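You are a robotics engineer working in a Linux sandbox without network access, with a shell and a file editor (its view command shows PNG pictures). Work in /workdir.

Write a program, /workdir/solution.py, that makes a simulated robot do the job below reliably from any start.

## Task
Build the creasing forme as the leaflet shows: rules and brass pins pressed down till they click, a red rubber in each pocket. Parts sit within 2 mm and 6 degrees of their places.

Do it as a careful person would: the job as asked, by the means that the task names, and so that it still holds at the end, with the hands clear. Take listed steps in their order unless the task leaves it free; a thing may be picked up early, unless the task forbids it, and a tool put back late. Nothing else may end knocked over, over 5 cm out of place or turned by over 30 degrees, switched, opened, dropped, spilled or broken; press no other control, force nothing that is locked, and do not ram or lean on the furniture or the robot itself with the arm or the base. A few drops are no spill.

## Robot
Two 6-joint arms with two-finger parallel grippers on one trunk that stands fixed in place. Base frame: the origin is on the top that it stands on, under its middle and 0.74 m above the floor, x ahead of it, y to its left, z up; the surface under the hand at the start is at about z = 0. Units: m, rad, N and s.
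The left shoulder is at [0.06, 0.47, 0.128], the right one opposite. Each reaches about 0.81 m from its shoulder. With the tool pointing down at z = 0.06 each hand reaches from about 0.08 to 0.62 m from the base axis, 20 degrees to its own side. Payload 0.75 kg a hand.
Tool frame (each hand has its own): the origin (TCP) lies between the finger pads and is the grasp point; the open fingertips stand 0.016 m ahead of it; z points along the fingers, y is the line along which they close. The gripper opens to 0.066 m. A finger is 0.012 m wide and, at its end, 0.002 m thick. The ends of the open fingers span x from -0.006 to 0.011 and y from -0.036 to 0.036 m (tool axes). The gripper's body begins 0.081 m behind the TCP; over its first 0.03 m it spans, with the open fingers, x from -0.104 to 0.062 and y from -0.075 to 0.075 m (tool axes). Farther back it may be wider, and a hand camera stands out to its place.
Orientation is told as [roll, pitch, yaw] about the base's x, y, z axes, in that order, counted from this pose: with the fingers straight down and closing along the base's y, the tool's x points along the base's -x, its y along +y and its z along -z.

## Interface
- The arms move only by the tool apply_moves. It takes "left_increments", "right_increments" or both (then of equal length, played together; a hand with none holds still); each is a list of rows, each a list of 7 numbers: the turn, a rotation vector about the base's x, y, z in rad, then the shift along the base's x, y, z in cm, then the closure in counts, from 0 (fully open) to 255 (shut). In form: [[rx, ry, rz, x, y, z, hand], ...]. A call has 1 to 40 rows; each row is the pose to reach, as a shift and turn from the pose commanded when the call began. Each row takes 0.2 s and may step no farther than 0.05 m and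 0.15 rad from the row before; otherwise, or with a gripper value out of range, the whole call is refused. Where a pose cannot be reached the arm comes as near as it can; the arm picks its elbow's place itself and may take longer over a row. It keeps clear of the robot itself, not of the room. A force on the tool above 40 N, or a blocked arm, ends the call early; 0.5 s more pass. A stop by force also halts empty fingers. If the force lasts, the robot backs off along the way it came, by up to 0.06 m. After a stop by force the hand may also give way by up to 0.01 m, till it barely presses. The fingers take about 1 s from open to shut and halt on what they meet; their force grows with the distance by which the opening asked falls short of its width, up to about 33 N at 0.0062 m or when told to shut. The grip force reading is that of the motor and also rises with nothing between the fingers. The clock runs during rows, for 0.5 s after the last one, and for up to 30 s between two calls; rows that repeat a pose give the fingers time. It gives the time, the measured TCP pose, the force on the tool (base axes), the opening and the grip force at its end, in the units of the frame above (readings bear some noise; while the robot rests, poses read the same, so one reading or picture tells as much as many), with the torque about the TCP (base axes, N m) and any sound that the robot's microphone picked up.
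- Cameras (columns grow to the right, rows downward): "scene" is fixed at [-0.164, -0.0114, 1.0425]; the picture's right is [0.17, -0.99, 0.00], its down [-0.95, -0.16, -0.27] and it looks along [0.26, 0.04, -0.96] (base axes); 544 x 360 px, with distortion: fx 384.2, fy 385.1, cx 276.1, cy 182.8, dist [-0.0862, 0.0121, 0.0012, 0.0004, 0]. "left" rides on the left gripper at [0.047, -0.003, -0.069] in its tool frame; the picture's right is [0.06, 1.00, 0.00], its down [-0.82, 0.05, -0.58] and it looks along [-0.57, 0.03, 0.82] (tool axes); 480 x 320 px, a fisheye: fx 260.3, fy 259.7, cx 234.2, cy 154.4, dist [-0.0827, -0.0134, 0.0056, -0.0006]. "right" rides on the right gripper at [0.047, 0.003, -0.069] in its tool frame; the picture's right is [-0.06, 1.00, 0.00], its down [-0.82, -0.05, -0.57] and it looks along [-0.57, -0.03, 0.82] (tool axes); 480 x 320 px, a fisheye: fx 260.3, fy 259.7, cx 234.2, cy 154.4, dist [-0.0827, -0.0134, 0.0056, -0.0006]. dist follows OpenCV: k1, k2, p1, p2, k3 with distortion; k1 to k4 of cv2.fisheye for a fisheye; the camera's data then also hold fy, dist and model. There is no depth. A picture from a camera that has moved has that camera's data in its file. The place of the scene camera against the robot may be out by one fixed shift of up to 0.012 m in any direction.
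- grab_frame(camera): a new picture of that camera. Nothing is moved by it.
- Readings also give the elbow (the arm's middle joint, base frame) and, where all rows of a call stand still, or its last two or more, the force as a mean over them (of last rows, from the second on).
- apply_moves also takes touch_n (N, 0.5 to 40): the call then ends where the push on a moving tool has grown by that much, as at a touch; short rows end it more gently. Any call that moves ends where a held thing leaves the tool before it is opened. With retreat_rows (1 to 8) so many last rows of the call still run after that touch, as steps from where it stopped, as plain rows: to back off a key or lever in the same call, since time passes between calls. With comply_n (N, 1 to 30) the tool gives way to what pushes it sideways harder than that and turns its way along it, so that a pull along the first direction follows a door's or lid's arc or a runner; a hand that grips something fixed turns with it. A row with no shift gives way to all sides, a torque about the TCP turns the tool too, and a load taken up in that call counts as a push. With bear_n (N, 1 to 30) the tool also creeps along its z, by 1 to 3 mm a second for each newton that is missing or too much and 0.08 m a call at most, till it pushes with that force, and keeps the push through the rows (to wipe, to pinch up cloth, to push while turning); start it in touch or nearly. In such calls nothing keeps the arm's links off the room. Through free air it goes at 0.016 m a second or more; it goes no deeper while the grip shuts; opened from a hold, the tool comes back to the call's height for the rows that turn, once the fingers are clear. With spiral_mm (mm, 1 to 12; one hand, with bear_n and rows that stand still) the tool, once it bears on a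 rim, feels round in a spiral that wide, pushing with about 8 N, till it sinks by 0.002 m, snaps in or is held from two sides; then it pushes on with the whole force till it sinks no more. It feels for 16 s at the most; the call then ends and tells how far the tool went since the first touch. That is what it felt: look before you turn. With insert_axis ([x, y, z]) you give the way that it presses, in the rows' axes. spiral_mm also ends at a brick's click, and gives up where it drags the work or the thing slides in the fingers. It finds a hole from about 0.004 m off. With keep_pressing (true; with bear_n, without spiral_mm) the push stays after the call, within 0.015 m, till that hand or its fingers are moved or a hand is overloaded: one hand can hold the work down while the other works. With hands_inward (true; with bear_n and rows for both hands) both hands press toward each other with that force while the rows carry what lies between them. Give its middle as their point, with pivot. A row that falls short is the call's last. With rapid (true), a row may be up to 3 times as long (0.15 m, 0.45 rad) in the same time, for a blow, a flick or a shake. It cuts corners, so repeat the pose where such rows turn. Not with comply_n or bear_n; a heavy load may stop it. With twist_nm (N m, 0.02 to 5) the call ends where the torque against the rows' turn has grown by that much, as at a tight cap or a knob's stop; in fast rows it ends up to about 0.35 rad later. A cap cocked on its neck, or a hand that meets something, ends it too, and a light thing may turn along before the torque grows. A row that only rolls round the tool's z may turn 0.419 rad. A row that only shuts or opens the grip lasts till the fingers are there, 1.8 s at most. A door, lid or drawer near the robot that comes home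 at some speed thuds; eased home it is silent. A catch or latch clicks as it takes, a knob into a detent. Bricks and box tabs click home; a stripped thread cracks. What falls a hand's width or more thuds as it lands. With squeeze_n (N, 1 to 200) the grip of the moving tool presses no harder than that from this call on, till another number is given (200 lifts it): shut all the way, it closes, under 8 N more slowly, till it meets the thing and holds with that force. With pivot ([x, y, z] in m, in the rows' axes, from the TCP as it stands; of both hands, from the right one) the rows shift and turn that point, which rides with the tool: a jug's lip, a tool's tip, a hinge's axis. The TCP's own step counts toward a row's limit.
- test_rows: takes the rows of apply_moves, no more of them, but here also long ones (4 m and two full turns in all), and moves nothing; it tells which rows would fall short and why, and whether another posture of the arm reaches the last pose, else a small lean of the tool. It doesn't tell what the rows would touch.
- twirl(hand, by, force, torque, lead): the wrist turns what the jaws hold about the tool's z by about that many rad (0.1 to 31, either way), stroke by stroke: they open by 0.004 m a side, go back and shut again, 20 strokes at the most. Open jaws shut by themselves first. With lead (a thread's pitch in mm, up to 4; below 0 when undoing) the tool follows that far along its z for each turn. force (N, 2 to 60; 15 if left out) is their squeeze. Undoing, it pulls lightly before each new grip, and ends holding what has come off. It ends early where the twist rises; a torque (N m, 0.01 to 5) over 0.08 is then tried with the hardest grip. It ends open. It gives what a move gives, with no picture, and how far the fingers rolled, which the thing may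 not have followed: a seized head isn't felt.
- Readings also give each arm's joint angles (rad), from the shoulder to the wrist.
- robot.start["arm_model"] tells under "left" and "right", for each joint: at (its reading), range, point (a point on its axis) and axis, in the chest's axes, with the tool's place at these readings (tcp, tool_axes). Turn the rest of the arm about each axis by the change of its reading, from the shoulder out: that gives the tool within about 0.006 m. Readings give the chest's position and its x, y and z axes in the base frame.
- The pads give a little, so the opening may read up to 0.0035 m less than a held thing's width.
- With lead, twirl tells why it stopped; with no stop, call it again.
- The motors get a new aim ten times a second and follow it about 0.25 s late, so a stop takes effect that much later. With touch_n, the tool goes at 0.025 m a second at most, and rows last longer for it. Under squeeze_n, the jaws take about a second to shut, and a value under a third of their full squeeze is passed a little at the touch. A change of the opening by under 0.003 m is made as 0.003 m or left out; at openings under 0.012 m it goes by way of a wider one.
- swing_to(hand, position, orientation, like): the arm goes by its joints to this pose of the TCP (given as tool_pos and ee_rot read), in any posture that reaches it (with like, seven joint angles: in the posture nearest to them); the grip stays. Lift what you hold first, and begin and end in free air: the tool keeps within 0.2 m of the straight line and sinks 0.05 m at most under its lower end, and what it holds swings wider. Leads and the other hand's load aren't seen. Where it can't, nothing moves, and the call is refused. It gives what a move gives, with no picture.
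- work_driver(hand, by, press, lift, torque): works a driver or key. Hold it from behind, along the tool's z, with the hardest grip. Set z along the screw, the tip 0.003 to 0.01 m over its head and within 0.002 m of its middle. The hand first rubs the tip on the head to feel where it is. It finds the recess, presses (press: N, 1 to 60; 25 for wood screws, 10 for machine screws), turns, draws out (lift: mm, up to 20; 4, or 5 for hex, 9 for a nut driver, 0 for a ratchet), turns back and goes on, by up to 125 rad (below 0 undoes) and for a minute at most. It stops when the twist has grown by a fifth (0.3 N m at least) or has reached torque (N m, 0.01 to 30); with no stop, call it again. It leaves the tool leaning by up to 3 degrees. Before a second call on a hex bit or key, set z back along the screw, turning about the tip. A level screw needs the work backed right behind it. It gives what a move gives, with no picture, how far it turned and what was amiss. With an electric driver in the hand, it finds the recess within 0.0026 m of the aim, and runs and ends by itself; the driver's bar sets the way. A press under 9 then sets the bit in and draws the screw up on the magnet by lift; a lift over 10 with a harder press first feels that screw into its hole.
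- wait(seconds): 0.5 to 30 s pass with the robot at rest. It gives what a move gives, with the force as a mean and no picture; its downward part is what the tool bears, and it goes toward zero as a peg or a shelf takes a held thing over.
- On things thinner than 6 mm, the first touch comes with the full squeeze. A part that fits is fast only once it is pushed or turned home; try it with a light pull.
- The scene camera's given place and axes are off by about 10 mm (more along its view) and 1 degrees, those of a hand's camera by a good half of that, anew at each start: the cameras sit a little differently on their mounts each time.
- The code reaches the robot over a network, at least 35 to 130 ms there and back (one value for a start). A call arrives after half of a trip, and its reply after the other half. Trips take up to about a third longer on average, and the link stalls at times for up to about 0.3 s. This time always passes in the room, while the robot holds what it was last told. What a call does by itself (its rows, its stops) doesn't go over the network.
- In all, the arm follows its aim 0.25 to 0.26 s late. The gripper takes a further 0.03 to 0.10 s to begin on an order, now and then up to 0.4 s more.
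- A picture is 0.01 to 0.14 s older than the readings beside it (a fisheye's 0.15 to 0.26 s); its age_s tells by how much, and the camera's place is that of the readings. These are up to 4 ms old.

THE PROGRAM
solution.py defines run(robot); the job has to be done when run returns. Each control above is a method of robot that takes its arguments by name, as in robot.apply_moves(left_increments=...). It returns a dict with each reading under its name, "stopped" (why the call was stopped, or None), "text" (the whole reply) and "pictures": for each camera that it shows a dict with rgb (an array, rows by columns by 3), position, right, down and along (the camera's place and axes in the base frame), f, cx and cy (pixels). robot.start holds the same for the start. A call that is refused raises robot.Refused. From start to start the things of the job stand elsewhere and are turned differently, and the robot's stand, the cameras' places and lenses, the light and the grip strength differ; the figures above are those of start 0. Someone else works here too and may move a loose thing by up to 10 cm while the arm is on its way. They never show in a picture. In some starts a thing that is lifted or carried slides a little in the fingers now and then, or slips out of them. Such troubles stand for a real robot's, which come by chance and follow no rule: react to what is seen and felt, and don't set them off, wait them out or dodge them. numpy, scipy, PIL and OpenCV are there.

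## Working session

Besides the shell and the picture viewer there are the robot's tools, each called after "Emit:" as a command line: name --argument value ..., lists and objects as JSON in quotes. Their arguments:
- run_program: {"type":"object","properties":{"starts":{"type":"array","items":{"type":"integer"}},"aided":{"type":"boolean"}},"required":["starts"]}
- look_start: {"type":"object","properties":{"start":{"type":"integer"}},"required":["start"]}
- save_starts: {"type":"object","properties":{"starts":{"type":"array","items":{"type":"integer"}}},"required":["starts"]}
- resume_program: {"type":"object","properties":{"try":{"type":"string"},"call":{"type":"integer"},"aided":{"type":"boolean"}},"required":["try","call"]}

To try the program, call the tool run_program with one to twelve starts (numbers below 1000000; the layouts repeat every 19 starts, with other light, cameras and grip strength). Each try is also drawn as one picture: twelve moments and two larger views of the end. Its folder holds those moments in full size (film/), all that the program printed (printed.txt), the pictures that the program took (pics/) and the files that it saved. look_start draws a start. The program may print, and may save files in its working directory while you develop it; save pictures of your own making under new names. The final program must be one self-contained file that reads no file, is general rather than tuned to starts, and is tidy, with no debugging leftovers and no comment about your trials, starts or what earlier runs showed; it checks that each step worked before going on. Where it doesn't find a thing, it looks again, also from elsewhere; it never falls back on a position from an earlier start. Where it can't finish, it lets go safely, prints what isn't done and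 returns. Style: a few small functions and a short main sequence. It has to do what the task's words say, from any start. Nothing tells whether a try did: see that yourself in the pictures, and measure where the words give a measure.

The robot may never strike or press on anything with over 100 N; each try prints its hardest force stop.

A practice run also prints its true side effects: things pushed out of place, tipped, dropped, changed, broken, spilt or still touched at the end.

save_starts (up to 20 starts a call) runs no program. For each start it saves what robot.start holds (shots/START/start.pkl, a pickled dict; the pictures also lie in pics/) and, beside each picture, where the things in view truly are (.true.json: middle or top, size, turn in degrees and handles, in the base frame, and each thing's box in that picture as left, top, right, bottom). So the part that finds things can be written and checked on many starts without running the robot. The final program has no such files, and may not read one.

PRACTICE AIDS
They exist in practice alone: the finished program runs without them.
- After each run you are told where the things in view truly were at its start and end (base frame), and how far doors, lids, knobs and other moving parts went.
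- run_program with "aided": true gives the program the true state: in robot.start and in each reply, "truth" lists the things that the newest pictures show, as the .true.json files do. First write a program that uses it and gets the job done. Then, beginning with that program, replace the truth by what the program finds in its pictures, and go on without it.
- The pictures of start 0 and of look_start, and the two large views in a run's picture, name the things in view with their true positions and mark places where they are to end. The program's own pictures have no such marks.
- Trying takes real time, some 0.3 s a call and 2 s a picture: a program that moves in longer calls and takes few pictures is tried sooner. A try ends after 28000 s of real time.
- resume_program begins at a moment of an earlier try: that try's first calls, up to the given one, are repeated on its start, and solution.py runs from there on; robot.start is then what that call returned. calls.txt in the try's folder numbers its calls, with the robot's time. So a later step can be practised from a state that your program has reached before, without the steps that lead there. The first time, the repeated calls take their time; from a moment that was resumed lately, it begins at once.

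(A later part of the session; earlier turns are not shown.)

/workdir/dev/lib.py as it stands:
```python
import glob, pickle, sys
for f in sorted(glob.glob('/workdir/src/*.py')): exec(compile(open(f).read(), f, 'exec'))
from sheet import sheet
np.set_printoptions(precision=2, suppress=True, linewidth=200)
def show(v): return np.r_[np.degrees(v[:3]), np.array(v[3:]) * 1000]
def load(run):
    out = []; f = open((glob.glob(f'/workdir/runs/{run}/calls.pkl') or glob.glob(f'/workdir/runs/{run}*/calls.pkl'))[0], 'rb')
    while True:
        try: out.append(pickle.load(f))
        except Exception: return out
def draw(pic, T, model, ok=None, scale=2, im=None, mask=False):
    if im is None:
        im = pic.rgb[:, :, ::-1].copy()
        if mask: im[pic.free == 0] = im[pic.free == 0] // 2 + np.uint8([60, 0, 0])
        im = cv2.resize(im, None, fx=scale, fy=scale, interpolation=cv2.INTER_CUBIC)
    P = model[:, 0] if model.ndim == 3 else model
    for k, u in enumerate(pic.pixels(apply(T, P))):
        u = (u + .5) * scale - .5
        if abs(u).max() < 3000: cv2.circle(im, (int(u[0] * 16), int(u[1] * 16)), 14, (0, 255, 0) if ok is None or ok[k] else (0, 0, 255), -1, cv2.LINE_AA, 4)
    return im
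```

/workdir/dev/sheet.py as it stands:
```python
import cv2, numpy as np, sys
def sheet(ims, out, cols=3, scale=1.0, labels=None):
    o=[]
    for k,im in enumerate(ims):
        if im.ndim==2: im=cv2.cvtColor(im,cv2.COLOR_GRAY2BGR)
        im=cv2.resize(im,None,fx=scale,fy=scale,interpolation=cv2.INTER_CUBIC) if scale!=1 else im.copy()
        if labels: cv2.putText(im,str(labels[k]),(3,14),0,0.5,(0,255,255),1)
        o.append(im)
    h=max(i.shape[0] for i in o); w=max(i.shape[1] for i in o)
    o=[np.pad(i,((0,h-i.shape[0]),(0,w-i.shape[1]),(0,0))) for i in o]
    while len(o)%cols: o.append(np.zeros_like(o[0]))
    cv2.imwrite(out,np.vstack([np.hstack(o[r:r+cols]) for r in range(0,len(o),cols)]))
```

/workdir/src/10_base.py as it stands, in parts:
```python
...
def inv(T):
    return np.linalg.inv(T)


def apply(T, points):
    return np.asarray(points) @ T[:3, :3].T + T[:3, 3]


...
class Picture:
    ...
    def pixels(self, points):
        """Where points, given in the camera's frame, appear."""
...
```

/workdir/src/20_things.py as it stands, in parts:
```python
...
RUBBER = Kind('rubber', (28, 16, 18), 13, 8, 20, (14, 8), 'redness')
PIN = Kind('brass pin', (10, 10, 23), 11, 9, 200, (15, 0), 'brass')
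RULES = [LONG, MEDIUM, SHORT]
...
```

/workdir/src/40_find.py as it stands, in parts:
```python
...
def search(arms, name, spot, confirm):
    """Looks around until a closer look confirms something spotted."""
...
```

Emit:
run_program --starts '[3,9,7,13,14,11,5,16]' --aided true

```text
start 3: the program ran to its end; ended at 1340 s after 1210 calls; force stops 0; side effects: none; picture: runs/030_start3/film.png
truly, at the start (base frame, m): ejection rubber middle [0.346, 0.154, 0.009], turned 109.0 degrees; ejection rubber middle [0.243, 0.319, 0.009], turned 96.0 degrees; ejection rubber middle [0.293, 0.278, 0.009], turned 122.0 degrees; ejection rubber middle [0.185, 0.473, 0.009], turned 59.0 degrees; long creasing rule middle [0.105, -0.283, 0.022], turned 58.0 degrees; long creasing rule middle [0.125, -0.252, 0.022], turned 58.0 degrees; long creasing rule middle [0.144, -0.222, 0.022], turned 58.0 degrees; long creasing rule middle [0.163, -0.192, 0.022], turned 58.0 degrees; medium creasing rule middle [0.095, 0.236, 0.022], turned 85.0 degrees; medium creasing rule middle [0.059, 0.239, 0.022], turned 85.0 degrees; medium creasing rule middle [0.023, 0.243, 0.022], turned 85.0 degrees; medium creasing rule middle [-0.013, 0.246, 0.022], turned 85.0 degrees; short creasing rule middle [0.101, 0.31, 0.022], turned 85.0 degrees; short creasing rule middle [0.066, 0.313, 0.022], turned 85.0 degrees; short creasing rule middle [0.03, 0.316, 0.022], turned 85.0 degrees; short creasing rule middle [-0.006, 0.32, 0.022], turned 85.0 degrees
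truly, at the end (base frame, m): ejection rubber middle [0.175, 0.12, 0.021], turned 90.0 degrees; ejection rubber middle [0.175, 0.02, 0.021], turned 90.0 degrees; ejection rubber middle [0.175, 0.07, 0.021], turned 90.0 degrees; ejection rubber middle [0.175, -0.03, 0.021], turned 90.0 degrees; long creasing rule middle [0.175, 0.1, 0.017], turned 90.0 degrees; long creasing rule middle [0.175, 0.04, 0.017], turned -90.0 degrees; long creasing rule middle [0.175, 0.0, 0.017], turned -90.0 degrees; long creasing rule middle [0.175, -0.06, 0.017], turned -90.0 degrees; medium creasing rule middle [0.09, -0.03, 0.017], turned 90.0 degrees; medium creasing rule middle [0.26, 0.07, 0.017], turned 90.0 degrees; medium creasing rule middle [0.128, -0.03, 0.017], turned 90.0 degrees; medium creasing rule middle [0.222, 0.07, 0.017], turned 90.0 degrees; short creasing rule middle [0.128, 0.02, 0.017], turned 90.0 degrees; short creasing rule middle [0.128, 0.12, 0.017], turned -90.0 degrees; brass lay pin middle [0.157, 0.159, 0.017], turned 2.0 degrees; brass lay pin middle [0.105, 0.195, 0.005], turned -95.0 degrees
brass pin: the brass pin was not gripped
brass pin: the brass pin was not gripped
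brass pin: a brass pin cannot be brought to its place
brass pin: a brass pin cannot be brought to its place
brass pin: a brass pin cannot be brought to its place
brass pin: a brass pin cannot be brought to its place
brass pin: a brass pin cannot be brought to its place
brass pin: a brass pin cannot be brought to its place
brass pin: a brass pin cannot be brought to its place
brass pin: a brass pin cannot be brought to its place
brass pin: a brass pin cannot be brought to its place
brass pin: a brass pin cannot be brought to its place

start 9: the program ran to its end; ended at 1355 s after 1268 calls; force stops 0; side effects: none; picture: runs/030_start9/film.png
truly, at the start (base frame, m): ejection rubber middle [0.01, -0.209, 0.009], turned -45.0 degrees; ejection rubber middle [0.002, -0.273, 0.009], turned -115.0 degrees; ejection rubber middle [0.082, -0.282, 0.009], turned -68.0 degrees; ejection rubber middle [0.067, -0.353, 0.009], turned -113.0 degrees; long creasing rule middle [0.29, 0.354, 0.022], turned -116.0 degrees; long creasing rule middle [0.275, 0.322, 0.022], turned -116.0 degrees; long creasing rule middle [0.259, 0.289, 0.022], turned -116.0 degrees; long creasing rule middle [0.244, 0.257, 0.022], turned -116.0 degrees; medium creasing rule middle [0.154, -0.224, 0.022], turned -98.0 degrees; medium creasing rule middle [0.19, -0.229, 0.022], turned -98.0 degrees; medium creasing rule middle [0.226, -0.234, 0.022], turned -98.0 degrees; medium creasing rule middle [0.261, -0.239, 0.022], turned -98.0 degrees; short creasing rule middle [0.216, -0.307, 0.022], turned -98.0 degrees; short creasing rule middle [0.251, -0.312, 0.022], turned -98.0 degrees; brass lay pin middle [0.217, 0.379, 0.022], turned -116.0 degrees; brass lay pin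 middle [0.198, 0.339, 0.022], turned -116.0 degrees
truly, at the end (base frame, m): ejection rubber middle [0.175, -0.02, 0.021], turned -90.0 degrees; ejection rubber middle [0.175, -0.07, 0.021], turned 90.0 degrees; ejection rubber middle [0.175, 0.08, 0.021], turned -90.0 degrees; ejection rubber middle [0.175, 0.03, 0.021], turned 90.0 degrees; long creasing rule middle [0.175, 0.01, 0.017], turned -90.0 degrees; long creasing rule middle [0.175, 0.11, 0.017], turned -90.0 degrees; long creasing rule middle [0.175, 0.05, 0.017], turned -90.0 degrees; long creasing rule middle [0.175, -0.05, 0.017], turned -90.0 degrees; medium creasing rule middle [0.26, 0.08, 0.017], turned -90.0 degrees; medium creasing rule middle [0.222, 0.08, 0.017], turned -90.0 degrees; medium creasing rule middle [0.09, -0.02, 0.017], turned -90.0 degrees; short creasing rule middle [0.222, -0.07, 0.017], turned -90.0 degrees; short creasing rule middle [0.128, -0.07, 0.017], turned -90.0 degrees; brass lay pin middle [0.087, 0.095, 0.017], turned -171.0 degrees; brass lay pin middle [0.087, -0.09, 0.017], turned -80.0 degrees; brass lay pin middle [0.193, -0.109, 0.018], turned -58.0 degrees

start 7: the program ran to its end; ended at 1547 s after 1526 calls; force stops 0; side effects: none; picture: runs/030_start7/film.png
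truly, at the start (base frame, m): ejection rubber middle [0.068, -0.207, 0.009], turned -115.0 degrees; ejection rubber middle [0.007, -0.247, 0.009], turned -67.0 degrees; ejection rubber middle [0.019, -0.319, 0.009], turned -107.0 degrees; ejection rubber middle [0.136, -0.281, 0.009], turned -110.0 degrees; long creasing rule middle [0.265, 0.387, 0.022], turned -76.0 degrees; long creasing rule middle [0.274, 0.352, 0.022], turned -76.0 degrees; long creasing rule middle [0.282, 0.317, 0.022], turned -76.0 degrees; long creasing rule middle [0.291, 0.282, 0.022], turned -76.0 degrees; medium creasing rule middle [0.196, -0.257, 0.022], turned -88.0 degrees; medium creasing rule middle [0.232, -0.256, 0.022], turned -88.0 degrees; medium creasing rule middle [0.268, -0.254, 0.022], turned -88.0 degrees; medium creasing rule middle [0.304, -0.253, 0.022], turned -88.0 degrees; short creasing rule middle [0.199, -0.331, 0.022], turned -88.0 degrees; short creasing rule middle [0.235, -0.33, 0.022], turned -88.0 degrees; short creasing rule middle [0.271, -0.328, 0.022], turned -88.0 degrees; short creasing rule middle [0.307, -0.327, 0.022], turned -88.0 degrees
truly, at the end (base frame, m): ejection rubber middle [0.175, 0.03, 0.021], turned 91.0 degrees; ejection rubber middle [0.175, -0.02, 0.021], turned -90.0 degrees; ejection rubber middle [0.175, -0.07, 0.021], turned -90.0 degrees; ejection rubber middle [0.175, 0.08, 0.021], turned 90.0 degrees; long creasing rule middle [0.175, -0.05, 0.017], turned -90.0 degrees; long creasing rule middle [0.175, 0.01, 0.017], turned -90.0 degrees; long creasing rule middle [0.175, 0.05, 0.017], turned -90.0 degrees; long creasing rule middle [0.175, 0.11, 0.017], turned 90.0 degrees; medium creasing rule middle [0.26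, 0.08, 0.017], turned -90.0 degrees; medium creasing rule middle [0.09, -0.02, 0.017], turned -90.0 degrees; medium creasing rule middle [0.222, 0.08, 0.017], turned -90.0 degrees; medium creasing rule middle [0.128, -0.02, 0.017], turned 90.0 degrees; short creasing rule middle [0.222, -0.07, 0.017], turned -90.0 degrees; short creasing rule middle [0.128, -0.07, 0.017], turned -90.0 degrees; short creasing rule middle [0.222, 0.03, 0.017], turned -90.0 degrees; short creasing rule middle [0.128, 0.03, 0.017], turned -90.0 degrees

start 13: the program ran to its end; ended at 2313 s after 2383 calls; force stops 1, the hardest at 43 N; side effects: none; picture: runs/030_start13/film.png
truly, at the start (base frame, m): ejection rubber middle [0.317, 0.09, 0.009], turned 63.0 degrees; ejection rubber middle [0.257, 0.16, 0.009], turned 99.0 degrees; ejection rubber middle [0.345, 0.254, 0.009], turned 75.0 degrees; ejection rubber middle [0.274, 0.218, 0.009], turned 123.0 degrees; long creasing rule middle [0.199, -0.356, 0.022], turned 59.0 degrees; long creasing rule middle [0.218, -0.325, 0.022], turned 59.0 degrees; long creasing rule middle [0.236, -0.294, 0.022], turned 59.0 degrees; long creasing rule middle [0.255, -0.263, 0.022], turned 59.0 degrees; medium creasing rule middle [0.16, 0.164, 0.022], turned 97.0 degrees; medium creasing rule middle [0.124, 0.16, 0.022], turned 97.0 degrees; medium creasing rule middle [0.088, 0.156, 0.022], turned 97.0 degrees; medium creasing rule middle [0.053, 0.151, 0.022], turned 97.0 degrees; short creasing rule middle [0.151, 0.238, 0.022], turned 97.0 degrees; short creasing rule middle [0.115, 0.234, 0.022], turned 97.0 degrees; short creasing rule middle [0.079, 0.229, 0.022], turned 97.0 degrees; short creasing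 rule middle [0.044, 0.225, 0.022], turned 97.0 degrees
truly, at the end (base frame, m): ejection rubber middle [0.175, 0.02, 0.021], turned 90.0 degrees; ejection rubber middle [0.175, -0.03, 0.021], turned 90.0 degrees; ejection rubber middle [0.175, -0.08, 0.021], turned 90.0 degrees; ejection rubber middle [0.175, -0.13, 0.021], turned 90.0 degrees; long creasing rule middle [0.175, 0.0, 0.017], turned 90.0 degrees; long creasing rule middle [0.175, -0.06, 0.017], turned 90.0 degrees; long creasing rule middle [0.175, -0.1, 0.017], turned 90.0 degrees; long creasing rule middle [0.175, -0.16, 0.017], turned 90.0 degrees; medium creasing rule middle [0.128, -0.13, 0.017], turned 90.0 degrees; medium creasing rule middle [0.112, -0.119, 0.018], turned 85.0 degrees; short creasing rule middle [0.222, 0.02, 0.017], turned 90.0 degrees; short creasing rule middle [0.128, -0.08, 0.017], turned 90.0 degrees; short creasing rule middle [0.222, -0.08, 0.017], turned 90.0 degrees; short creasing rule middle [0.128, 0.02, 0.017], turned 90.0 degrees; brass lay pin middle [0.157, 0.059, 0.018], turned 128.0 degrees; brass lay pin middle [0.263, -0.145, 0.017], turned 86.0 degrees
medium rule: the medium rule does not go in
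medium rule: the medium rule was not gripped
medium rule: stopped in row 6 (left hand): the held thing left the tool; the commanded pose is now the measured one
medium rule: the medium rule does not go in
medium rule: the medium rule was not gripped
medium rule: the medium rule does not go in
medium rule: the medium rule was not gripped
medium rule: a medium rule cannot be brought to its place
medium rule: a medium rule cannot be brought to its place
medium rule: a medium rule cannot be brought to its place
medium rule: a medium rule cannot be brought to its place
medium rule: a medium rule cannot be brought to its place
medium rule: a medium rule cannot be brought to its place
medium rule: a medium rule cannot be brought to its place
rubber: the rubber was not seen

start 14: the program ran to its end; ended at 1978 s after 2037 calls; force stops 0; side effects: none; picture: runs/030_start14/film.png
truly, at the start (base frame, m): ejection rubber middle [0.335, 0.089, 0.009], turned 85.0 degrees; ejection rubber middle [0.34, 0.205, 0.009], turned 66.0 degrees; ejection rubber middle [0.356, 0.281, 0.009], turned 132.0 degrees; ejection rubber middle [0.283, 0.215, 0.009], turned 59.0 degrees; long creasing rule middle [0.256, -0.403, 0.022], turned 87.0 degrees; long creasing rule middle [0.258, -0.367, 0.022], turned 87.0 degrees; long creasing rule middle [0.26, -0.331, 0.022], turned 87.0 degrees; long creasing rule middle [0.262, -0.295, 0.022], turned 87.0 degrees; medium creasing rule middle [0.185, 0.166, 0.022], turned 69.0 degrees; medium creasing rule middle [0.151, 0.179, 0.022], turned 69.0 degrees; medium creasing rule middle [0.117, 0.192, 0.022], turned 69.0 degrees; medium creasing rule middle [0.084, 0.204, 0.022], turned 69.0 degrees; short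 creasing rule middle [0.211, 0.236, 0.022], turned 69.0 degrees; short creasing rule middle [0.177, 0.248, 0.022], turned 69.0 degrees; short creasing rule middle [0.143, 0.261, 0.022], turned 69.0 degrees; short creasing rule middle [0.11, 0.274, 0.022], turned 69.0 degrees
truly, at the end (base frame, m): ejection rubber middle [0.175, 0.02, 0.021], turned 90.0 degrees; ejection rubber middle [0.175, -0.03, 0.021], turned 90.0 degrees; ejection rubber middle [0.175, -0.13, 0.021], turned 90.0 degrees; ejection rubber middle [0.175, -0.08, 0.021], turned 90.0 degrees; long creasing rule middle [0.175, 0.0, 0.017], turned 90.0 degrees; long creasing rule middle [0.175, -0.06, 0.017], turned 90.0 degrees; long creasing rule middle [0.175, -0.1, 0.017], turned 90.0 degrees; long creasing rule middle [0.175, -0.16, 0.017], turned 90.0 degrees; medium creasing rule middle [0.26, -0.03, 0.017], turned 90.0 degrees; medium creasing rule middle [0.09, -0.13, 0.017], turned 90.0 degrees; medium creasing rule middle [0.128, -0.13, 0.017], turned 90.0 degrees; medium creasing rule middle [0.109, -0.133, 0.018], turned 86.0 degrees; short creasing rule middle [0.222, 0.02, 0.017], turned 90.0 degrees; short creasing rule middle [0.222, -0.08, 0.017], turned 90.0 degrees; brass lay pin middle [0.228, 0.051, 0.022], turned -49.0 degrees; brass lay pin middle [0.263, 0.04, 0.017], turned 134.0 degrees
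medium rule: the medium rule does not go in
medium rule: the medium rule was not gripped
medium rule: a medium rule cannot be brought to its place
medium rule: a medium rule cannot be brought to its place
medium rule: a medium rule cannot be brought to its place
medium rule: a medium rule cannot be brought to its place
medium rule: a medium rule cannot be brought to its place
medium rule: a medium rule cannot be brought to its place
medium rule: a medium rule cannot be brought to its place
medium rule: a medium rule cannot be brought to its place
medium rule: a medium rule cannot be brought to its place
medium rule: a medium rule cannot be brought to its place
brass pin: the brass pin was not gripped
brass pin: the brass pin was not gripped
brass pin: the brass pin was not gripped
brass pin: the brass pin was not gripped
brass pin: the brass pin was not gripped
brass pin: the brass pin was not gripped
brass pin: the brass pin was not gripped
brass pin: the brass pin was not gripped
brass pin: the brass pin was not gripped
brass pin: the brass pin was not gripped
brass pin: the brass pin was not gripped
brass pin: the brass pin was not gripped
brass pin: the brass pin was not gripped

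start 11: the program ran to its end; ended at 1423 s after 1386 calls; force stops 0; side effects: none; picture: runs/030_start11/film.png
truly, at the start (base frame, m): ejection rubber middle [0.101, -0.204, 0.009], turned -60.0 degrees; ejection rubber middle [0.159, -0.235, 0.009], turned -128.0 degrees; ejection rubber middle [0.135, -0.281, 0.009], turned -47.0 degrees; ejection rubber middle [0.075, -0.255, 0.009], turned -57.0 degrees; long creasing rule middle [0.249, 0.337, 0.022], turned -50.0 degrees; long creasing rule middle [0.272, 0.31, 0.022], turned -50.0 degrees; long creasing rule middle [0.295, 0.282, 0.022], turned -50.0 degrees; long creasing rule middle [0.318, 0.255, 0.022], turned -50.0 degrees; medium creasing rule middle [0.24, -0.216, 0.022], turned -92.0 degrees; medium creasing rule middle [0.276, -0.217, 0.022], turned -92.0 degrees; medium creasing rule middle [0.312, -0.218, 0.022], turned -92.0 degrees; medium creasing rule middle [0.348, -0.219, 0.022], turned -92.0 degrees; short creasing rule middle [0.237, -0.289, 0.022], turned -92.0 degrees; short creasing rule middle [0.273, -0.291, 0.022], turned -92.0 degrees; short creasing rule middle [0.309, -0.292, 0.022], turned -92.0 degrees; short creasing rule middle [0.345, -0.293, 0.022], turned -92.0 degrees
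truly, at the end (base frame, m): ejection rubber middle [0.175, -0.02, 0.021], turned -90.0 degrees; ejection rubber middle [0.175, 0.08, 0.021], turned -91.0 degrees; ejection rubber middle [0.175, 0.03, 0.021], turned -90.0 degrees; ejection rubber middle [0.175, -0.07, 0.021], turned -90.0 degrees; long creasing rule middle [0.175, -0.05, 0.017], turned -90.0 degrees; long creasing rule middle [0.175, 0.01, 0.017], turned -90.0 degrees; long creasing rule middle [0.175, 0.05, 0.017], turned -90.0 degrees; long creasing rule middle [0.175, 0.11, 0.017], turned 90.0 degrees; medium creasing rule middle [0.26, 0.08, 0.017], turned -90.0 degrees; medium creasing rule middle [0.222, 0.08, 0.017], turned -90.0 degrees; medium creasing rule middle [0.09, -0.02, 0.017], turned -90.0 degrees; medium creasing rule middle [0.128, -0.02, 0.017], turned -90.0 degrees; short creasing rule middle [0.222, 0.03, 0.017], turned -90.0 degrees; short creasing rule middle [0.222, -0.07, 0.017], turned -90.0 degrees; short creasing rule middle [0.128, 0.03, 0.017], turned 90.0 degrees; short creasing rule middle [0.128, -0.07, 0.017], turned 90.0 degrees

start 5: the program ran to its end; ended at 1919 s after 1975 calls; force stops 3, the hardest at 40 N; side effects: none; picture: runs/030_start5/film.png
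truly, at the start (base frame, m): ejection rubber middle [0.562, 0.158, 0.009], turned 129.0 degrees; ejection rubber middle [0.562, 0.217, 0.009], turned 102.0 degrees; ejection rubber middle [0.598, 0.274, 0.009], turned 126.0 degrees; ejection rubber middle [0.541, 0.373, 0.009], turned 103.0 degrees; long creasing rule middle [0.36, -0.373, 0.022], turned 72.0 degrees; long creasing rule middle [0.371, -0.338, 0.022], turned 72.0 degrees; long creasing rule middle [0.382, -0.304, 0.022], turned 72.0 degrees; long creasing rule middle [0.393, -0.27, 0.022], turned 72.0 degrees; medium creasing rule middle [0.455, 0.27, 0.022], turned 89.0 degrees; medium creasing rule middle [0.419, 0.27, 0.022], turned 89.0 degrees; medium creasing rule middle [0.383, 0.271, 0.022], turned 89.0 degrees; medium creasing rule middle [0.347, 0.272, 0.022], turned 89.0 degrees; short creasing rule middle [0.457, 0.344, 0.022], turned 89.0 degrees; short creasing rule middle [0.421, 0.344, 0.022], turned 89.0 degrees; short creasing rule middle [0.385, 0.345, 0.022], turned 89.0 degrees; short creasing rule middle [0.349, 0.346, 0.022], turned 89.0 degrees
truly, at the end (base frame, m): ejection rubber middle [0.425, -0.03, 0.021], turned 90.0 degrees; ejection rubber middle [0.425, -0.08, 0.021], turned 90.0 degrees; ejection rubber middle [0.425, 0.02, 0.021], turned 90.0 degrees; ejection rubber middle [0.425, 0.07, 0.021], turned 90.0 degrees; long creasing rule middle [0.425, 0.05, 0.017], turned -90.0 degrees; long creasing rule middle [0.425, -0.01, 0.017], turned -90.0 degrees; long creasing rule middle [0.425, -0.05, 0.017], turned 90.0 degrees; long creasing rule middle [0.425, -0.11, 0.017], turned 90.0 degrees; medium creasing rule middle [0.378, -0.08, 0.017], turned 90.0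 degrees; medium creasing rule middle [0.472, 0.02, 0.017], turned 90.0 degrees; medium creasing rule middle [0.51, 0.02, 0.017], turned -90.0 degrees; medium creasing rule middle [0.34, -0.08, 0.017], turned 90.0 degrees; short creasing rule middle [0.378, -0.03, 0.017], turned 90.0 degrees; short creasing rule middle [0.378, 0.07, 0.017], turned 90.0 degrees; short creasing rule middle [0.472, 0.07, 0.017], turned 90.0 degrees; short creasing rule middle [0.472, -0.03, 0.017], turned 90.0 degrees
brass pin: stopped in row 6 (left hand): the held thing left the tool; the commanded pose is now the measured one
brass pin: stopped in row 6 (right hand): the held thing left the tool; the commanded pose is now the measured one

start 16: the program ran to its end; ended at 2143 s after 2236 calls; force stops 1, the hardest at 42 N; side effects: none; picture: runs/030_start16/film.png
truly, at the start (base frame, m): ejection rubber middle [0.025, -0.092, 0.009], turned -86.0 degrees; ejection rubber middle [0.144, -0.305, 0.009], turned -129.0 degrees; ejection rubber middle [0.069, -0.227, 0.009], turned -96.0 degrees; ejection rubber middle [0.016, -0.252, 0.009], turned -101.0 degrees; long creasing rule middle [0.261, 0.37, 0.022], turned -54.0 degrees; long creasing rule middle [0.282, 0.341, 0.022], turned -54.0 degrees; long creasing rule middle [0.304, 0.312, 0.022], turned -54.0 degrees; long creasing rule middle [0.325, 0.283, 0.022], turned -54.0 degrees; medium creasing rule middle [0.215, -0.224, 0.022], turned -89.0 degrees; medium creasing rule middle [0.251, -0.224, 0.022], turned -89.0 degrees; medium creasing rule middle [0.287, -0.223, 0.022], turned -89.0 degrees; medium creasing rule middle [0.323, -0.223, 0.022], turned -89.0 degrees; short creasing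 rule middle [0.216, -0.298, 0.022], turned -89.0 degrees; short creasing rule middle [0.252, -0.298, 0.022], turned -89.0 degrees; short creasing rule middle [0.288, -0.297, 0.022], turned -89.0 degrees; short creasing rule middle [0.324, -0.297, 0.022], turned -89.0 degrees
truly, at the end (base frame, m): ejection rubber middle [0.175, 0.03, 0.021], turned 90.0 degrees; ejection rubber middle [0.175, 0.08, 0.021], turned 90.0 degrees; ejection rubber middle [0.175, -0.02, 0.021], turned 90.0 degrees; ejection rubber middle [0.175, -0.07, 0.021], turned 90.0 degrees; long creasing rule middle [0.175, -0.05, 0.017], turned -90.0 degrees; long creasing rule middle [0.175, 0.01, 0.017], turned -90.0 degrees; long creasing rule middle [0.175, 0.05, 0.017], turned -90.0 degrees; long creasing rule middle [0.175, 0.11, 0.017], turned 90.0 degrees; medium creasing rule middle [0.26, 0.08, 0.017], turned -90.0 degrees; medium creasing rule middle [0.09, -0.02, 0.017], turned -90.0 degrees; medium creasing rule middle [0.222, 0.08, 0.017], turned -90.0 degrees; medium creasing rule middle [0.128, -0.02, 0.017], turned -90.0 degrees; short creasing rule middle [0.107, 0.03, 0.018], turned -84.0 degrees; short creasing rule middle [0.108, -0.004, 0.02], turned -92.0 degrees; short creasing rule middle [0.222, -0.07, 0.017], turned 90.0 degrees; brass lay pin middle [0.087, 0.095, 0.017], turned -92.0 degrees
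short rule: the short rule does not go in
short rule: the short rule was not gripped
short rule: the short rule was not gripped
short rule: the short rule was not gripped
short rule: the short rule was not gripped
short rule: the short rule was not gripped
short rule: the short rule was not gripped
short rule: the short rule was not gripped
short rule: the short rule was not gripped
short rule: the short rule was not gripped
short rule: the short rule was not gripped
short rule: the short rule was not gripped
short rule: the short rule was not gripped
```

```bash
cd /workdir && ls runs | tail -8 && cat > dev/ent.py <<'E'
import sys,glob,re,collections
rows=[]
for f in sorted(glob.glob(f'/workdir/runs/{sys.argv[1]}*/out.txt')):
    st=f.split('start')[1].split('/')[0]; cur=None; kind=None
    for l in open(f):
        m=re.match(r"(long rule|medium rule|short rule|rubber|brass pin) \[\('(\w+)', ([\d.]+), (\d+), array\(\[(.*?)\]\)\)(.*)\]",l)
        if m: kind=m[1]; plan=l; info=(m[2][0],m[4],re.sub(r'\s+','',m[5]),'relay' if m[6] else ''); cur=None
        if l.startswith('  tamp'): tamp=l
        if l.startswith('  enter'):
            cur=dict(st=st,kind=kind,info=info,att=int(l.split()[1]),l=l.strip(),stages=[],res='?'); rows.append(cur)
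        if l.startswith('    stage'): cur['stages'].append(','.join('%.1f'%float(x) for x in l.split(']')[0].split('[')[1].split())+' t'+(re.search(r' t(\d+) ',l) or [0,'?'])[1])
        if l.startswith('  failed') and cur and cur['res']=='?': cur['res']='slid' if 'slid' in l else 'nosink' if 'sink' in l else 'nopush' if 'go down' in l else 'other'
        if l.startswith('  placed') and cur: cur['res']='OK'
C=collections.defaultdict(collections.Counter)
for r in rows: C[r['kind'],'first' if r['att']==0 else 'even' if r['att']%2==0 else 'odd'][r['res']]+=1
if len(sys.argv)<3:
  for k in sorted(C): print(k,dict(C[k]))
else:
    for r in rows:
        if re.search(sys.argv[2],f"{r['kind']} a{r['att']} {r['res']} s{r['st']} "): print(r['st'],r['kind'][:3],*r['info'],r['res'],re.sub(r'\s+',' ',r['l'][6:].split('miss')[0]),'|','|'.join(r['stages']))
E
python3 dev/ent.py 030; python3 dev/ent.py 030 'rule a\d+ (slid|nosink|nopush|other) s(16|14) ' | cut -c1-220 | head -40
```

```text
030_start11
030_start13
030_start14
030_start16
030_start3
030_start5
030_start7
030_start9
('brass pin', 'even') {'OK': 2, 'nopush': 3}
('brass pin', 'first') {'nopush': 9, 'OK': 10, 'nosink': 6, 'other': 1}
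('brass pin', 'odd') {'nosink': 1, 'OK': 10, 'slid': 1, 'nopush': 3}
('long rule', 'even') {'OK': 1}
('long rule', 'first') {'OK': 31, 'slid': 2}
('long rule', 'odd') {'OK': 1, 'nosink': 1}
('medium rule', 'even') {'OK': 6, 'nosink': 14, 'slid': 5, 'nopush': 1}
('medium rule', 'first') {'nopush': 4, 'nosink': 10, 'OK': 18}
('medium rule', 'odd') {'nosink': 17, 'OK': 4, 'slid': 10, 'nopush': 3}
('rubber', 'even') {'OK': 1}
('rubber', 'first') {'OK': 30, 'nosink': 1}
('rubber', 'odd') {'OK': 1, 'nosink': 1}
('short rule', 'even') {'OK': 5, 'slid': 5, 'nosink': 3, 'nopush': 4}
('short rule', 'first') {'slid': 5, 'OK': 24, 'nosink': 2, 'nopush': 2}
('short rule', 'odd') {'slid': 8, 'OK': 2, 'nosink': 10}
14 med l 20 -70.,47.  nopush 0 3 [-1 -1] q2 1.33  | -3.3,-0.7,1.5 t14|-2.4,-0.3,-1.6 t14|-2.9,0.5,-1.2 t14|-1.4,0.2,-2.6 t10|1.1,0.2,-1.1 t13|1.4,-0.1,-0.8 t14|1.0,0.2,-2.5 t15|1.7,-0.1,-4.5 t7
14 med l 20 -70.,47.  nosink 1 3 [-1 1] q2 1.27  | -5.9,0.1,3.7 t15|-7.1,0.6,2.8 t16|-7.3,0.2,2.7 t15
14 med l 20 -70.,47.  slid 2 3 [-1 -1] q2 1.34  | -3.0,-2.1,0.7 t14|-2.6,-2.5,-0.8 t14|-3.5,6.2,-0.9 t14
14 med l 20 -70.,47.  nosink 3 3 [ 1 -1] q2 0.87  | -4.3,-2.6,0.0 t13|-4.0,-1.8,0.1 t13|-3.1,-1.8,0.0 t13
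14 med l 20 -70.,47.  slid 4 3 [-1 -1] q2 1.33  | -2.9,-2.2,0.7 t14|-3.1,-3.5,0.1 t14|-3.7,-3.5,-1.5 t15|-3.7,4.1,-1.4 t14
14 med l 20 -70.,47.  nosink 5 3 [-1 -1] q2 1.33  | -4.3,-0.9,2.4 t14|-4.2,-0.7,0.5 t14|-4.0,-0.8,0.6 t14
14 med l 20 -70.,47.  nosink 6 3 [-1 -1] q2 1.30  | -2.9,-1.4,-1.0 t12|-4.3,1.1,-1.2 t13|-3.2,0.3,-4.6 t7|3.5,0.1,-5.0 t5|1.2,-1.3,0.4 t1
14 med l 20 -70.,47.  slid 7 4 [-1 -1] q2 1.36  | -3.7,-1.7,0.9 t14|-3.8,-1.9,0.9 t14|-3.5,-2.2,-0.4 t14|-3.0,5.5,-0.9 t14
14 med l 20 -70.,47.  nosink 8 3 [-1 -1] q2 1.31  | -4.7,-0.8,-1.1 t13|-3.5,0.1,-2.6 t13|-4.7,-0.2,-4.3 t9|2.5,-0.1,-5.4 t7|2.1,-0.3,-0.8 t1
14 med l 20 -70.,47.  slid 9 3 [ 1 -1] q2 0.84  | -3.2,-2.3,-1.4 t11|-3.0,3.9,-4.4 t10
14 med l 20 -70.,47.  slid 10 3 [-1 -1] q2 1.33  | -2.5,-2.2,-0.6 t13|-2.3,5.8,-1.4 t13
14 med l 20 -70.,47.  nosink 11 4 [ 1 -1] q2 0.90  | -2.9,-1.7,0.8 t13|-1.3,-1.6,0.5 t13|-1.2,-1.6,0.5 t13
14 med l 20 -70.,85.  nosink 0 3 [-1 1] q2 1.31  | -2.8,-2.1,-0.4 t14|-1.9,0.9,-0.7 t14|-1.2,0.2,0.1 t8|-4.2,-1.3,0.0 t9|-2.7,-0.1,-1.3 t9
14 sho l 10 -20.,47.  slid 0 3 [-1 -1] q2 1.44  | -3.6,-0.1,-0.2 t15|-2.6,5.7,-0.2 t15
14 sho l 10 -20.,47.  slid 1 4 [-1 1] q2 1.39  | -1.3,-0.3,-0.4 t14|-1.2,9.1,0.0 t14
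14 sho l 10 -20.,47.  slid 2 3 [-1 -1] q2 1.45  | -2.1,-2.7,-0.3 t15|-2.4,7.5,-0.3 t15
14 sho l 0 80.,47.  nosink 0 4 [-1 -1] q2 1.75  | -2.3,-1.8,-0.6 t14|-3.4,-1.3,-1.5 t13|-2.1,0.0,-4.0 t8|-1.2,0.1,-2.6 t8|0.6,-0.2,-1.4 t2
14 sho l 0 80.,47.  nosink 1 4 [-1 1] q2 1.68  | -2.9,-1.7,-0.3 t14|-3.8,0.6,-1.3 t14|-1.6,0.1,-4.6 t6|1.8,-0.6,-0.2 t10|1.9,0.6,-0.2 t10|1.1,1.4,-0.2 t10
16 lon l 0 0.,0.  slid 0 4 [-1 1] q2 1.68  | -3.9,-0.3,-1.3 t13|-4.8,1.0,-2.8 t14|-4.6,1.9,-0.9 t6|-5.0,2.8,-1.9 t3|-5.9,2.2,-2.6 t3|8.8,0.1,-5.1 t2
16 med r 20 -70.,85.  nosink 0 4 [-1 1] q2 1.47  | -2.6,-2.4,0.3 t14|-3.7,-2.8,1.1 t15|-3.9,-1.6,1.1 t14
16 med r 20 -70.,85.  nopush 1 4 [-1 -1] q2 1.30  | -2.5,-0.3,-1.6 t13|-1.1,0.0,-3.6 t13|-3.3,-0.0,-6.8 t8|0.3,-0.0,-4.4 t11|0.9,-0.1,-5.2 t6
16 med r 10 -70.,47.  nosink 0 3 [-1 1] q2 1.31  | -3.0,-3.9,0.6 t14|-2.6,-3.3,0.1 t14|-3.3,-3.8,0.0 t14
16 sho r 0 -20.,-47.  slid 0 4 [-1 1] q2 1.46  | -4.1,-0.8,1.9 t14|-4.1,-1.9,-1.3 t14|-4.1,-1.6,-1.4 t15|-4.6,-0.0,-2.8 t10|5.0,-0.1,-5.8 t8
16 sho r 0 -20.,-47.  slid 1 4 [-1 -1] q2 1.40  | -3.0,-1.3,-1.4 t14|-2.9,0.3,-1.9 t15|-2.0,-0.3,-3.2 t8|2.8,-0.4,-0.9 t9|3.5,-0.3,-2.8 t9
16 sho r 0 -20.,-47.  nosink 2 4 [-1 1] q2 1.46  | -2.4,-3.1,-1.0 t14|-2.5,-2.2,-1.2 t14|-4.0,0.3,-3.7 t10|1.8,0.0,-5.8 t9|1.9,-0.8,-0.0 t0
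16 sho r 0 -20.,-47.  nosink 3 4 [1 1] q2 1.03  | -4.8,-2.1,-1.9 t11|-5.9,-1.6,-3.6 t12|-4.1,0.8,-4.0 t1|2.8,1.1,-3.8 t1|2.9,0.7,-0.0 t11
16 sho r 0 -20.,-47.  slid 4 4 [-1 1] q2 1.50  | -2.1,-3.0,-0.4 t17|-1.6,-2.5,-1.5 t17|-2.7,0.4,-3.0 t14|4.7,-0.1,-3.9 t13
16 sho r 0 -20.,-47.  nosink 5 4 [ 1 -1] q2 0.98  | -3.3,-1.8,1.0 t14|-3.3,-1.7,0.8 t14|-3.7,-1.7,0.4 t13
16 sho r 0 -20.,-47.  nosink 6 4 [-1 1] q2 1.50  | -4.8,-1.1,0.1 t14|-4.6,-2.0,-1.6 t14|-4.7,0.8,-1.9 t15|-5.7,0.2,-3.1 t11|0.3,-0.1,-5.0 t10|1.5,-0.7,-0.4 t1
16 sho r 0 -20.,-47.  slid 7 4 [-1 1] q2 1.51  | -4.1,-0.6,1.4 t15|-4.1,0.0,-0.5 t15|-4.1,1.4,-1.5 t16|-4.2,3.9,-1.4 t13
16 sho r 0 -20.,-47.  slid 8 4 [-1 1] q2 1.49  | -2.5,-1.9,-1.4 t14|-2.7,0.8,-1.9 t14|-3.3,0.3,-3.8 t10|4.2,-0.2,-5.3 t9
16 sho r 0 -20.,-47.  nosink 9 4 [-1 -1] q2 1.42  | -1.8,-1.2,-1.4 t14|-1.8,0.5,-1.8 t14|-2.3,2.1,-0.5 t10|-3.1,1.0,-0.7 t10|-3.3,1.1,-0.9 t11
16 sho r 0 -20.,-47.  slid 10 4 [-1 1] q2 1.51  | -3.2,-1.8,-1.4 t15|-3.7,7.4,-1.5 t15
16 sho r 0 -20.,-47.  nosink 11 4 [1 1] q2 1.02  | -4.0,-1.6,0.3 t13|-4.1,-1.6,0.1 t13|-4.0,-1.7,0.1 t13
16 sho r 0 -20.,-47.  slid 0 4 [-1 1] q2 1.51  | -4.4,-1.9,0.8 t14|-4.0,-1.9,-0.3 t14|-4.5,1.5,-0.6 t14|-5.4,1.8,-0.8 t13|-6.8,2.0,-1.7 t6|-7.2,4.5,-1.9 t5
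16 sho r 0 -20.,-47.  nosink 1 4 [-1 -1] q2 1.44  | -2.2,-1.5,-0.4 t15|-3.0,-0.0,-0.7 t15|-3.1,2.3,-0.8 t7|-4.1,2.5,-0.8 t7|-4.8,2.2,-0.9 t7
16 sho r 0 -20.,-47.  nosink 2 4 [-1 1] q2 1.49  | -3.4,-1.5,-0.4 t14|-3.4,-1.2,-0.5 t14|-3.4,-0.5,-0.4 t14|-3.3,0.8,-0.6 t15
16 sho r 0 -20.,-47.  slid 3 4 [1 1] q2 1.03  | -2.4,-1.9,-0.6 t18|-2.1,-1.3,-1.4 t20|-1.1,3.3,-1.1 t16|-0.7,3.4,-1.0 t16|-0.6,4.4,-1.0 t16
16 sho r 0 -20.,-47.  nopush 4 4 [-1 1] q2 1.50  | -4.4,-4.2,0.7 t12|-4.6,-4.2,0.3 t11|-5.0,-4.3,-0.4 t11|-5.0,-4.1,-0.5 t11|-5.2,-4.1,-1.0 t11|-4.5,-2.6,-2.8 t3|0.2,-2.4,-2.7 t2|3.0,-2.4,-1.8 t8
16 sho r 0 -20.,-47.  nosink 5 4 [ 1 -1] q2 0.95  | -4.0,-1.9,-0.5 t22|-4.3,2.0,-3.6 t22|-2.5,1.0,-1.9 t20|-2.2,-0.7,-1.3 t19|-0.3,-0.7,1.9 t19
```

```bash
cd /workdir && f=runs/030_start16/out.txt; grep -n "^offsets\|^fingers" $f | cut -c1-200 | sed -n '3p;7p;10p;14p'; n=$(grep -n "^short rule" $f | head -3 | cut -d: -f1 | tr '\n' ' '); echo $n; grep -n "^short rule" $f | head -4 | cut -c1-120; a=$(grep -n "^short rule.*-20., -47" $f | head -1 | cut -d: -f1); sed -n "$a,$((a+62))p" $f | cut -c1-190 | sed 's/  */ /g'
```

```text
4:offsets [ 0.   -0.46 -0.2   0.37  0.24 -0.06] [172.18   6.63] -90.48297337521109 [0.   0.01 0.   0.   0.   0.01]
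12:offsets [ 0.04 -0.75  0.24  0.51 -0.01  0.45] [171.63   7.66] -89.91796954295062 [0.94 0.55 0.58 2.09 0.52 0.25]
16:offsets [-0.    0.29 -0.39 -1.67 -1.62  0.26] [187.38  10.63] -91.40511806474187 [0.02 0.04 0.   0.   0.   0.02]
24:offsets [ 0.03  0.03  0.08 -1.83 -1.88 -0.26] [186.95   9.73] -90.79154536369316 [1.28 1.96 0.6  1.88 1.95 0.54]
511 836 844
511:short rule [('right', 0.0, 0, array([-20., -47.]))] True 592.3
836:short rule [('left', 0.0, 0, array([-20., -47.]))] True 948.8
844:short rule [('right', 0.0, 0, array([-20., -47.]))] True 936.8
1169:short rule [('right', 0.0, 0, array([-20., -47.]))] True 1310.9
short rule [('right', 0.0, 0, array([-20., -47.]))] True 592.3
 sight rack of short rules 188 0.94 [-0.26 -0.25 0.06 0.86 2.37 0.07]
 sight rack of short rules 171 0.94 [ 0.09 -0.1 0.11 0.29 0.53 0.31]
 sight rack of short rules 143 0.86 [-0.15 -0.15 -0.13 0.08 0.69 -0.17]
 sight rack of short rules 139 0.87 [-0.12 0.06 0.05 0.14 0.27 0.16]
 closed short rule [-0.12 0.21 0.15 0.68 0.56 0.75] opening 0.0016
 sight forme 203 0.97 [-0.04 -0.03 0.07 -0.18 0.26 -0.3 ]
 hold 8 [ 0. -0. -0. 0.52 -0. 3.4 ] short [0.119, 0.03, 0.066] y-90 t1 [0.054, 0.078] dz20.7
 sight forme 149 0.85 [ 0.08 0.01 0.18 -0.44 0.19 0.4 ]
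 down -1.1
 sight forme 133 0.83 [-0.12 0.06 -0.16 0.5 -0.35 -0.94]
 tamp [-0.06 -0.57 -0.36 2.05 -1.09 -2.01] short [0.121, 0.033, 0.029] y-90 t0 [0.017, 0.04] dz15.9
 off [-0. -0.77 0. 0.1 -0. -4.66]
 sight forme 136 0.81 [ 0.06 0. -0.04 0.43 0.31 0.82]
 closed short rule [-0.21 -0.22 -0.07 0.05 0.37 -1. ] opening 0.0016
 sight forme 177 0.95 [-0.02 -0.06 0.1 -0.43 -0.29 -0.07]
 hold 8 [ 0. -0. -0. -2.55 0. -0. ] short [0.119, 0.034, 0.051] y-90 t0 [0.039, 0.063] dz19.0
 sight forme 204 0.94 [ 0.01 -0.1 0.04 -0.12 0.31 -0.71]
 sight forme 192 0.93 [-0.18 0.04 0.13 0.13 -0.01 0.01]
 sight forme 160 0.92 [-0.02 -0.05 -0.07 0.5 -0.74 -0.51]
 sight forme 169 0.94 [ 0.07 -0. 0.05 0.05 0.48 0.44]
 sight forme 166 0.90 [ 0.04 -0.06 -0.11 -0.13 0.12 -0.08]
 enter 0 4 [-1 1] q2 1.46 miss [ 1.23 1.02 -1.17]
 sight forme 171 0.94 [-0.07 0.11 0.03 -0.09 -0.17 -0.2 ]
 stage [-4.09 -0.75 1.86] low 0.0 short [0.127, 0.038, 0.034] y-90 t14 [0.02, 0.049] dz19.4
 sight forme 163 0.94 [ 0.09 0. -0.02 0.01 0.33 0.82]
 stage [-4.07 -1.92 -1.33] low 1.2 short [0.128, 0.037, 0.031] y-91 t14 [0.017, 0.046] dz18.4
 sight forme 166 0.95 [-0.09 0.01 0.1 -0.22 -0.1 -0.53]
 stage [-4.14 -1.6 -1.4 ] low 1.2 short [0.128, 0.038, 0.031] y-90 t15 [0.017, 0.046] dz18.9
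 sight forme 148 0.94 [ 0.01 -0.03 -0.2 -0.43 0.3 0.45]
 stage [-4.6 -0.02 -2.79] low 1.2 short [0.128, 0.038, 0.03] y-90 t10 [0.015, 0.044] dz18.4
 sight forme 132 0.87 [ 0.03 0.11 -0.07 0.32 -0.41 -0.16]
 stage [ 5.04 -0.05 -5.79] low 1.2 short [0.128, 0.029, 0.026] y-90 t8 [0.012, 0.04] dz19.0
 failed the corner slid over the seat
 sight forme 194 0.96 [ 0.11 -0.05 -0.04 -0.12 -0.34 0.22]
 hold 8 [ 0. -0. -0. -0.02 0. -0.04] short [0.118, 0.034, 0.06] y-90 t0 [0.049, 0.072] dz19.7
 sight forme 150 0.85 [-0.09 0.05 0.16 -0.56 0.47 -0.34]
 sight forme 142 0.83 [ 0.01 0.01 0.34 0.71 -0.3 -0.21]
 sight forme 157 0.89 [ 0.12 -0.07 -0.38 0.37 0.28 0.89]
 down 0.9
 sight forme 134 0.81 [-0.26 0.17 0.14 -0.92 -0.67 -1.24]
 tamp [-0.27 0.08 0.33 -0.17 -1.26 -0.3 ] short [0.121, 0.036, 0.029] y-90 t0 [0.017, 0.04] dz19.6
 off [-0. 0.31 0. 2.59 -0. -1.26]
 sight forme 173 0.94 [ 0.14 -0.12 -0.08 -0.43 0.12 0.16]
 hold 8 [-0. 0. 0. 0.01 -0. 0. ] short [0.12, 0.036, 0.052] y-90 t0 [0.041, 0.064] dz20.1
 sight forme 146 0.93 [ 0.17 0. -0.21 1.05 0.63 1. ]
 sight forme 142 0.90 [-0.17 0.05 -0.01 -0.6 -0.25 -1.07]
 sight forme 135 0.87 [ 0.15 -0.05 0.1 -0.34 0.48 0.71]
 sight forme 138 0.87 [-0.12 0.1 -0.01 -0.17 -0.83 -0.65]
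 enter 1 4 [-1 -1] q2 1.40 miss [ 0.5 -0.36 -0.78]
 sight forme 127 0.84 [ 0.07 -0.11 0.07 0.13 0.13 0.56]
 stage [-3.02 -1.27 -1.43] low 0.0 short [0.129, 0.036, 0.031] y-90 t14 [0.017, 0.045] dz18.3
 sight forme 131 0.87 [ 0.04 -0.19 -0.24 1.09 0.34 0.06]
 stage [-2.93 0.32 -1.92] low 0.0 short [0.131, 0.036, 0.031] y-90 t15 [0.016, 0.045] dz17.8
 sight forme 130 0.83 [-0.11 0.2 0.23 -0.6 -0.35 -0.39]
 stage [-2.01 -0.28 -3.16] low 0.0 short [0.128, 0.036, 0.029] y-90 t8 [0.015, 0.042] dz18.5
 sight forme 140 0.89 [-0.11 -0.06 -0.06 -0.3 0.34 0.2 ]
 stage [ 2.81 -0.42 -0.95] low 0.0 short [0.128, 0.031, 0.031] y-90 t9 [0.017, 0.045] dz18.8
 sight forme 139 0.89 [ 0.1 0.01 0.06 0.16 -0.07 0.17]
 stage [ 3.53 -0.28 -2.78] low 1.2 short [0.128, 0.03, 0.029] y-90 t9 [0.015, 0.044] dz18.9
 failed the corner slid over the seat
 sight forme 210 0.96 [-0.05 0.02 0.11 0.11 -0.22 0.14]
 hold 8 [ 0. -0. -0. -0.03 0. -0.06] short [0.12, 0.035, 0.064] y-90 t0 [0.052, 0.075] dz18.7
```

```bash
cd /workdir && cat dev/fitv.py | head -40; grep -n "^fingers" runs/030_start*/out.txt | cut -c1-140 | sed 's/  */ /g'
```

```text
"""fitv.py RUN i j k ... -> v/a.png: whole hand pictures with the board's fitted model"""
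import sys; sys.path.insert(0,'/workdir/dev')
from lib import *
forme,racks=make_boards(); B={b.name:b for b in [forme]+racks+[LooseRubber()]}; K={k.name:k for k in RULES+[PIN,RUBBER]}
want=[int(a) for a in sys.argv[2:]]; i=-1; ims=[]; lab=[]; c=0
for n,k,r in load(sys.argv[1]):
    if n!='note': i+=1
    if n=='grab_frame': pic=Picture(r['pictures'][k['camera']])
    if n=='note' and k['what']=='sight':
      if not want: print(i,k['board'],k['fit']['hits'].sum(),round(k['fit']['share'],2),k['load'])
      if i in want:
        b=B[k['board']]
        for s,f in zip(b.seats,k['full']): s.full=f
        T=k['fit']['pose']; im=draw(pic,T,outline(RUBBER.corners,T) if b.name=='rubber' else b.model(),None if b.name=='rubber' else k['fit']['hits'],2)
        if k['load']:
            H=inv(k['camera'])@k['held']; m=outline(K[k['load']].corners,H); im=draw(pic,H,m,np.zeros(len(m),bool),2,im)
        ims.append(im); lab.append(i)
if want: sheet(ims,'/workdir/v/a.png',2,1,lab)
runs/030_start11/out.txt:3:fingers 177 0.9943820224719101 [-0.23 0.1 -0.53 -1.79 6.28 0.46]
runs/030_start11/out.txt:15:fingers 166 0.9325842696629213 [ 0.03 0.61 0.31 -2.16 1.67 4.27]
runs/030_start13/out.txt:3:fingers 173 0.9719101123595506 [ 0.21 -0.16 0.2 4.79 -7.61 -9.72]
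runs/030_start13/out.txt:15:fingers 151 0.848314606741573 [-0.39 -0.18 -0.63 -4.02 -3.15 5.74]
runs/030_start14/out.txt:3:fingers 166 0.9325842696629213 [ 0.59 0.19 0.28 -3.67 3.47 -4.53]
runs/030_start14/out.txt:15:fingers 172 0.9662921348314607 [-0.28 -0.06 -0.16 -7.36 1.01 6.17]
runs/030_start16/out.txt:3:fingers 169 0.949438202247191 [ 0. 0.29 -0.36 4.17 3.89 -1.75]
runs/030_start16/out.txt:15:fingers 173 0.9719101123595506 [ 0.17 -0.58 0.13 -6.37 -3.19 -8.51]
runs/030_start3/out.txt:3:fingers 162 0.9101123595505618 [-0.51 0.04 -0.57 -6.74 1.02 2.81]
runs/030_start3/out.txt:15:fingers 171 0.9606741573033708 [-0.12 -0.11 0.15 -6.24 1.61 4.58]
runs/030_start5/out.txt:3:fingers 162 0.9101123595505618 [-0.2 0.07 -0.18 0.66 1.38 2.02]
runs/030_start5/out.txt:15:fingers 168 0.9438202247191011 [-0.23 0.05 0.45 -8.54 2.6 -3.84]
runs/030_start7/out.txt:3:fingers 150 0.8426966292134831 [ 0.12 0.09 0.02 7.44 0.29 -6.75]
runs/030_start7/out.txt:15:fingers 174 0.9775280898876404 [ 0.26 0.1 0.18 -11.71 -5.45 2.6 ]
runs/030_start9/out.txt:3:fingers 173 0.9719101123595506 [-0.07 -0.23 -0.58 4.96 1.19 -6.4 ]
runs/030_start9/out.txt:15:fingers 174 0.9775280898876404 [ 0.52 0.28 0.26 -3.48 -0.74 -5.76]
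```

```bash
cd /workdir && cat > dev/holdv.py <<'E'
"""holdv.py RUN KINDWORD k k k -> v/a.png: hold pictures, guess (red) and fit (green)"""
import sys; sys.path.insert(0,'/workdir/dev')
from lib import *
import pickle
K={k.name:k for k in RULES+[PIN,RUBBER]}
want=[int(a) for a in sys.argv[3:]]; ims=[]; lab=[]; c=-1
f=open(glob.glob(f'/workdir/runs/{sys.argv[1]}/calls.pkl')[0],'rb')
while c<max(want):
    n,k,r=pickle.load(f)
    if n=='grab_frame': last=r['pictures'][k['camera']]
    if n=='note' and k['what']=='hold' and sys.argv[2] in k['load']:
        c+=1
        if c in want:
            pic=Picture(last); kind=K[k['load']]; H=inv(k['camera'])@k['held']; T=k['fit']['pose']
            top=kind.corners[kind.corners[:,2]==0]
            im=draw(pic,H,top,np.zeros(len(top),bool),4); im=draw(pic,T,top,None,4,im)
            u=pic.pixels(apply(T,np.array([[0,0,0]])))[0]*4; x0=int(u[0])-190; y0=max(0,int(u[1])-330)
            ims.append(im[y0:y0+800,x0:x0+380]); lab.append(c)
sheet(ims,'/workdir/v/a.png',len(ims),1,lab)
E
python3 dev/holdv.py 030_start16 short 0 1 2 3
```

```text
(no output)
```

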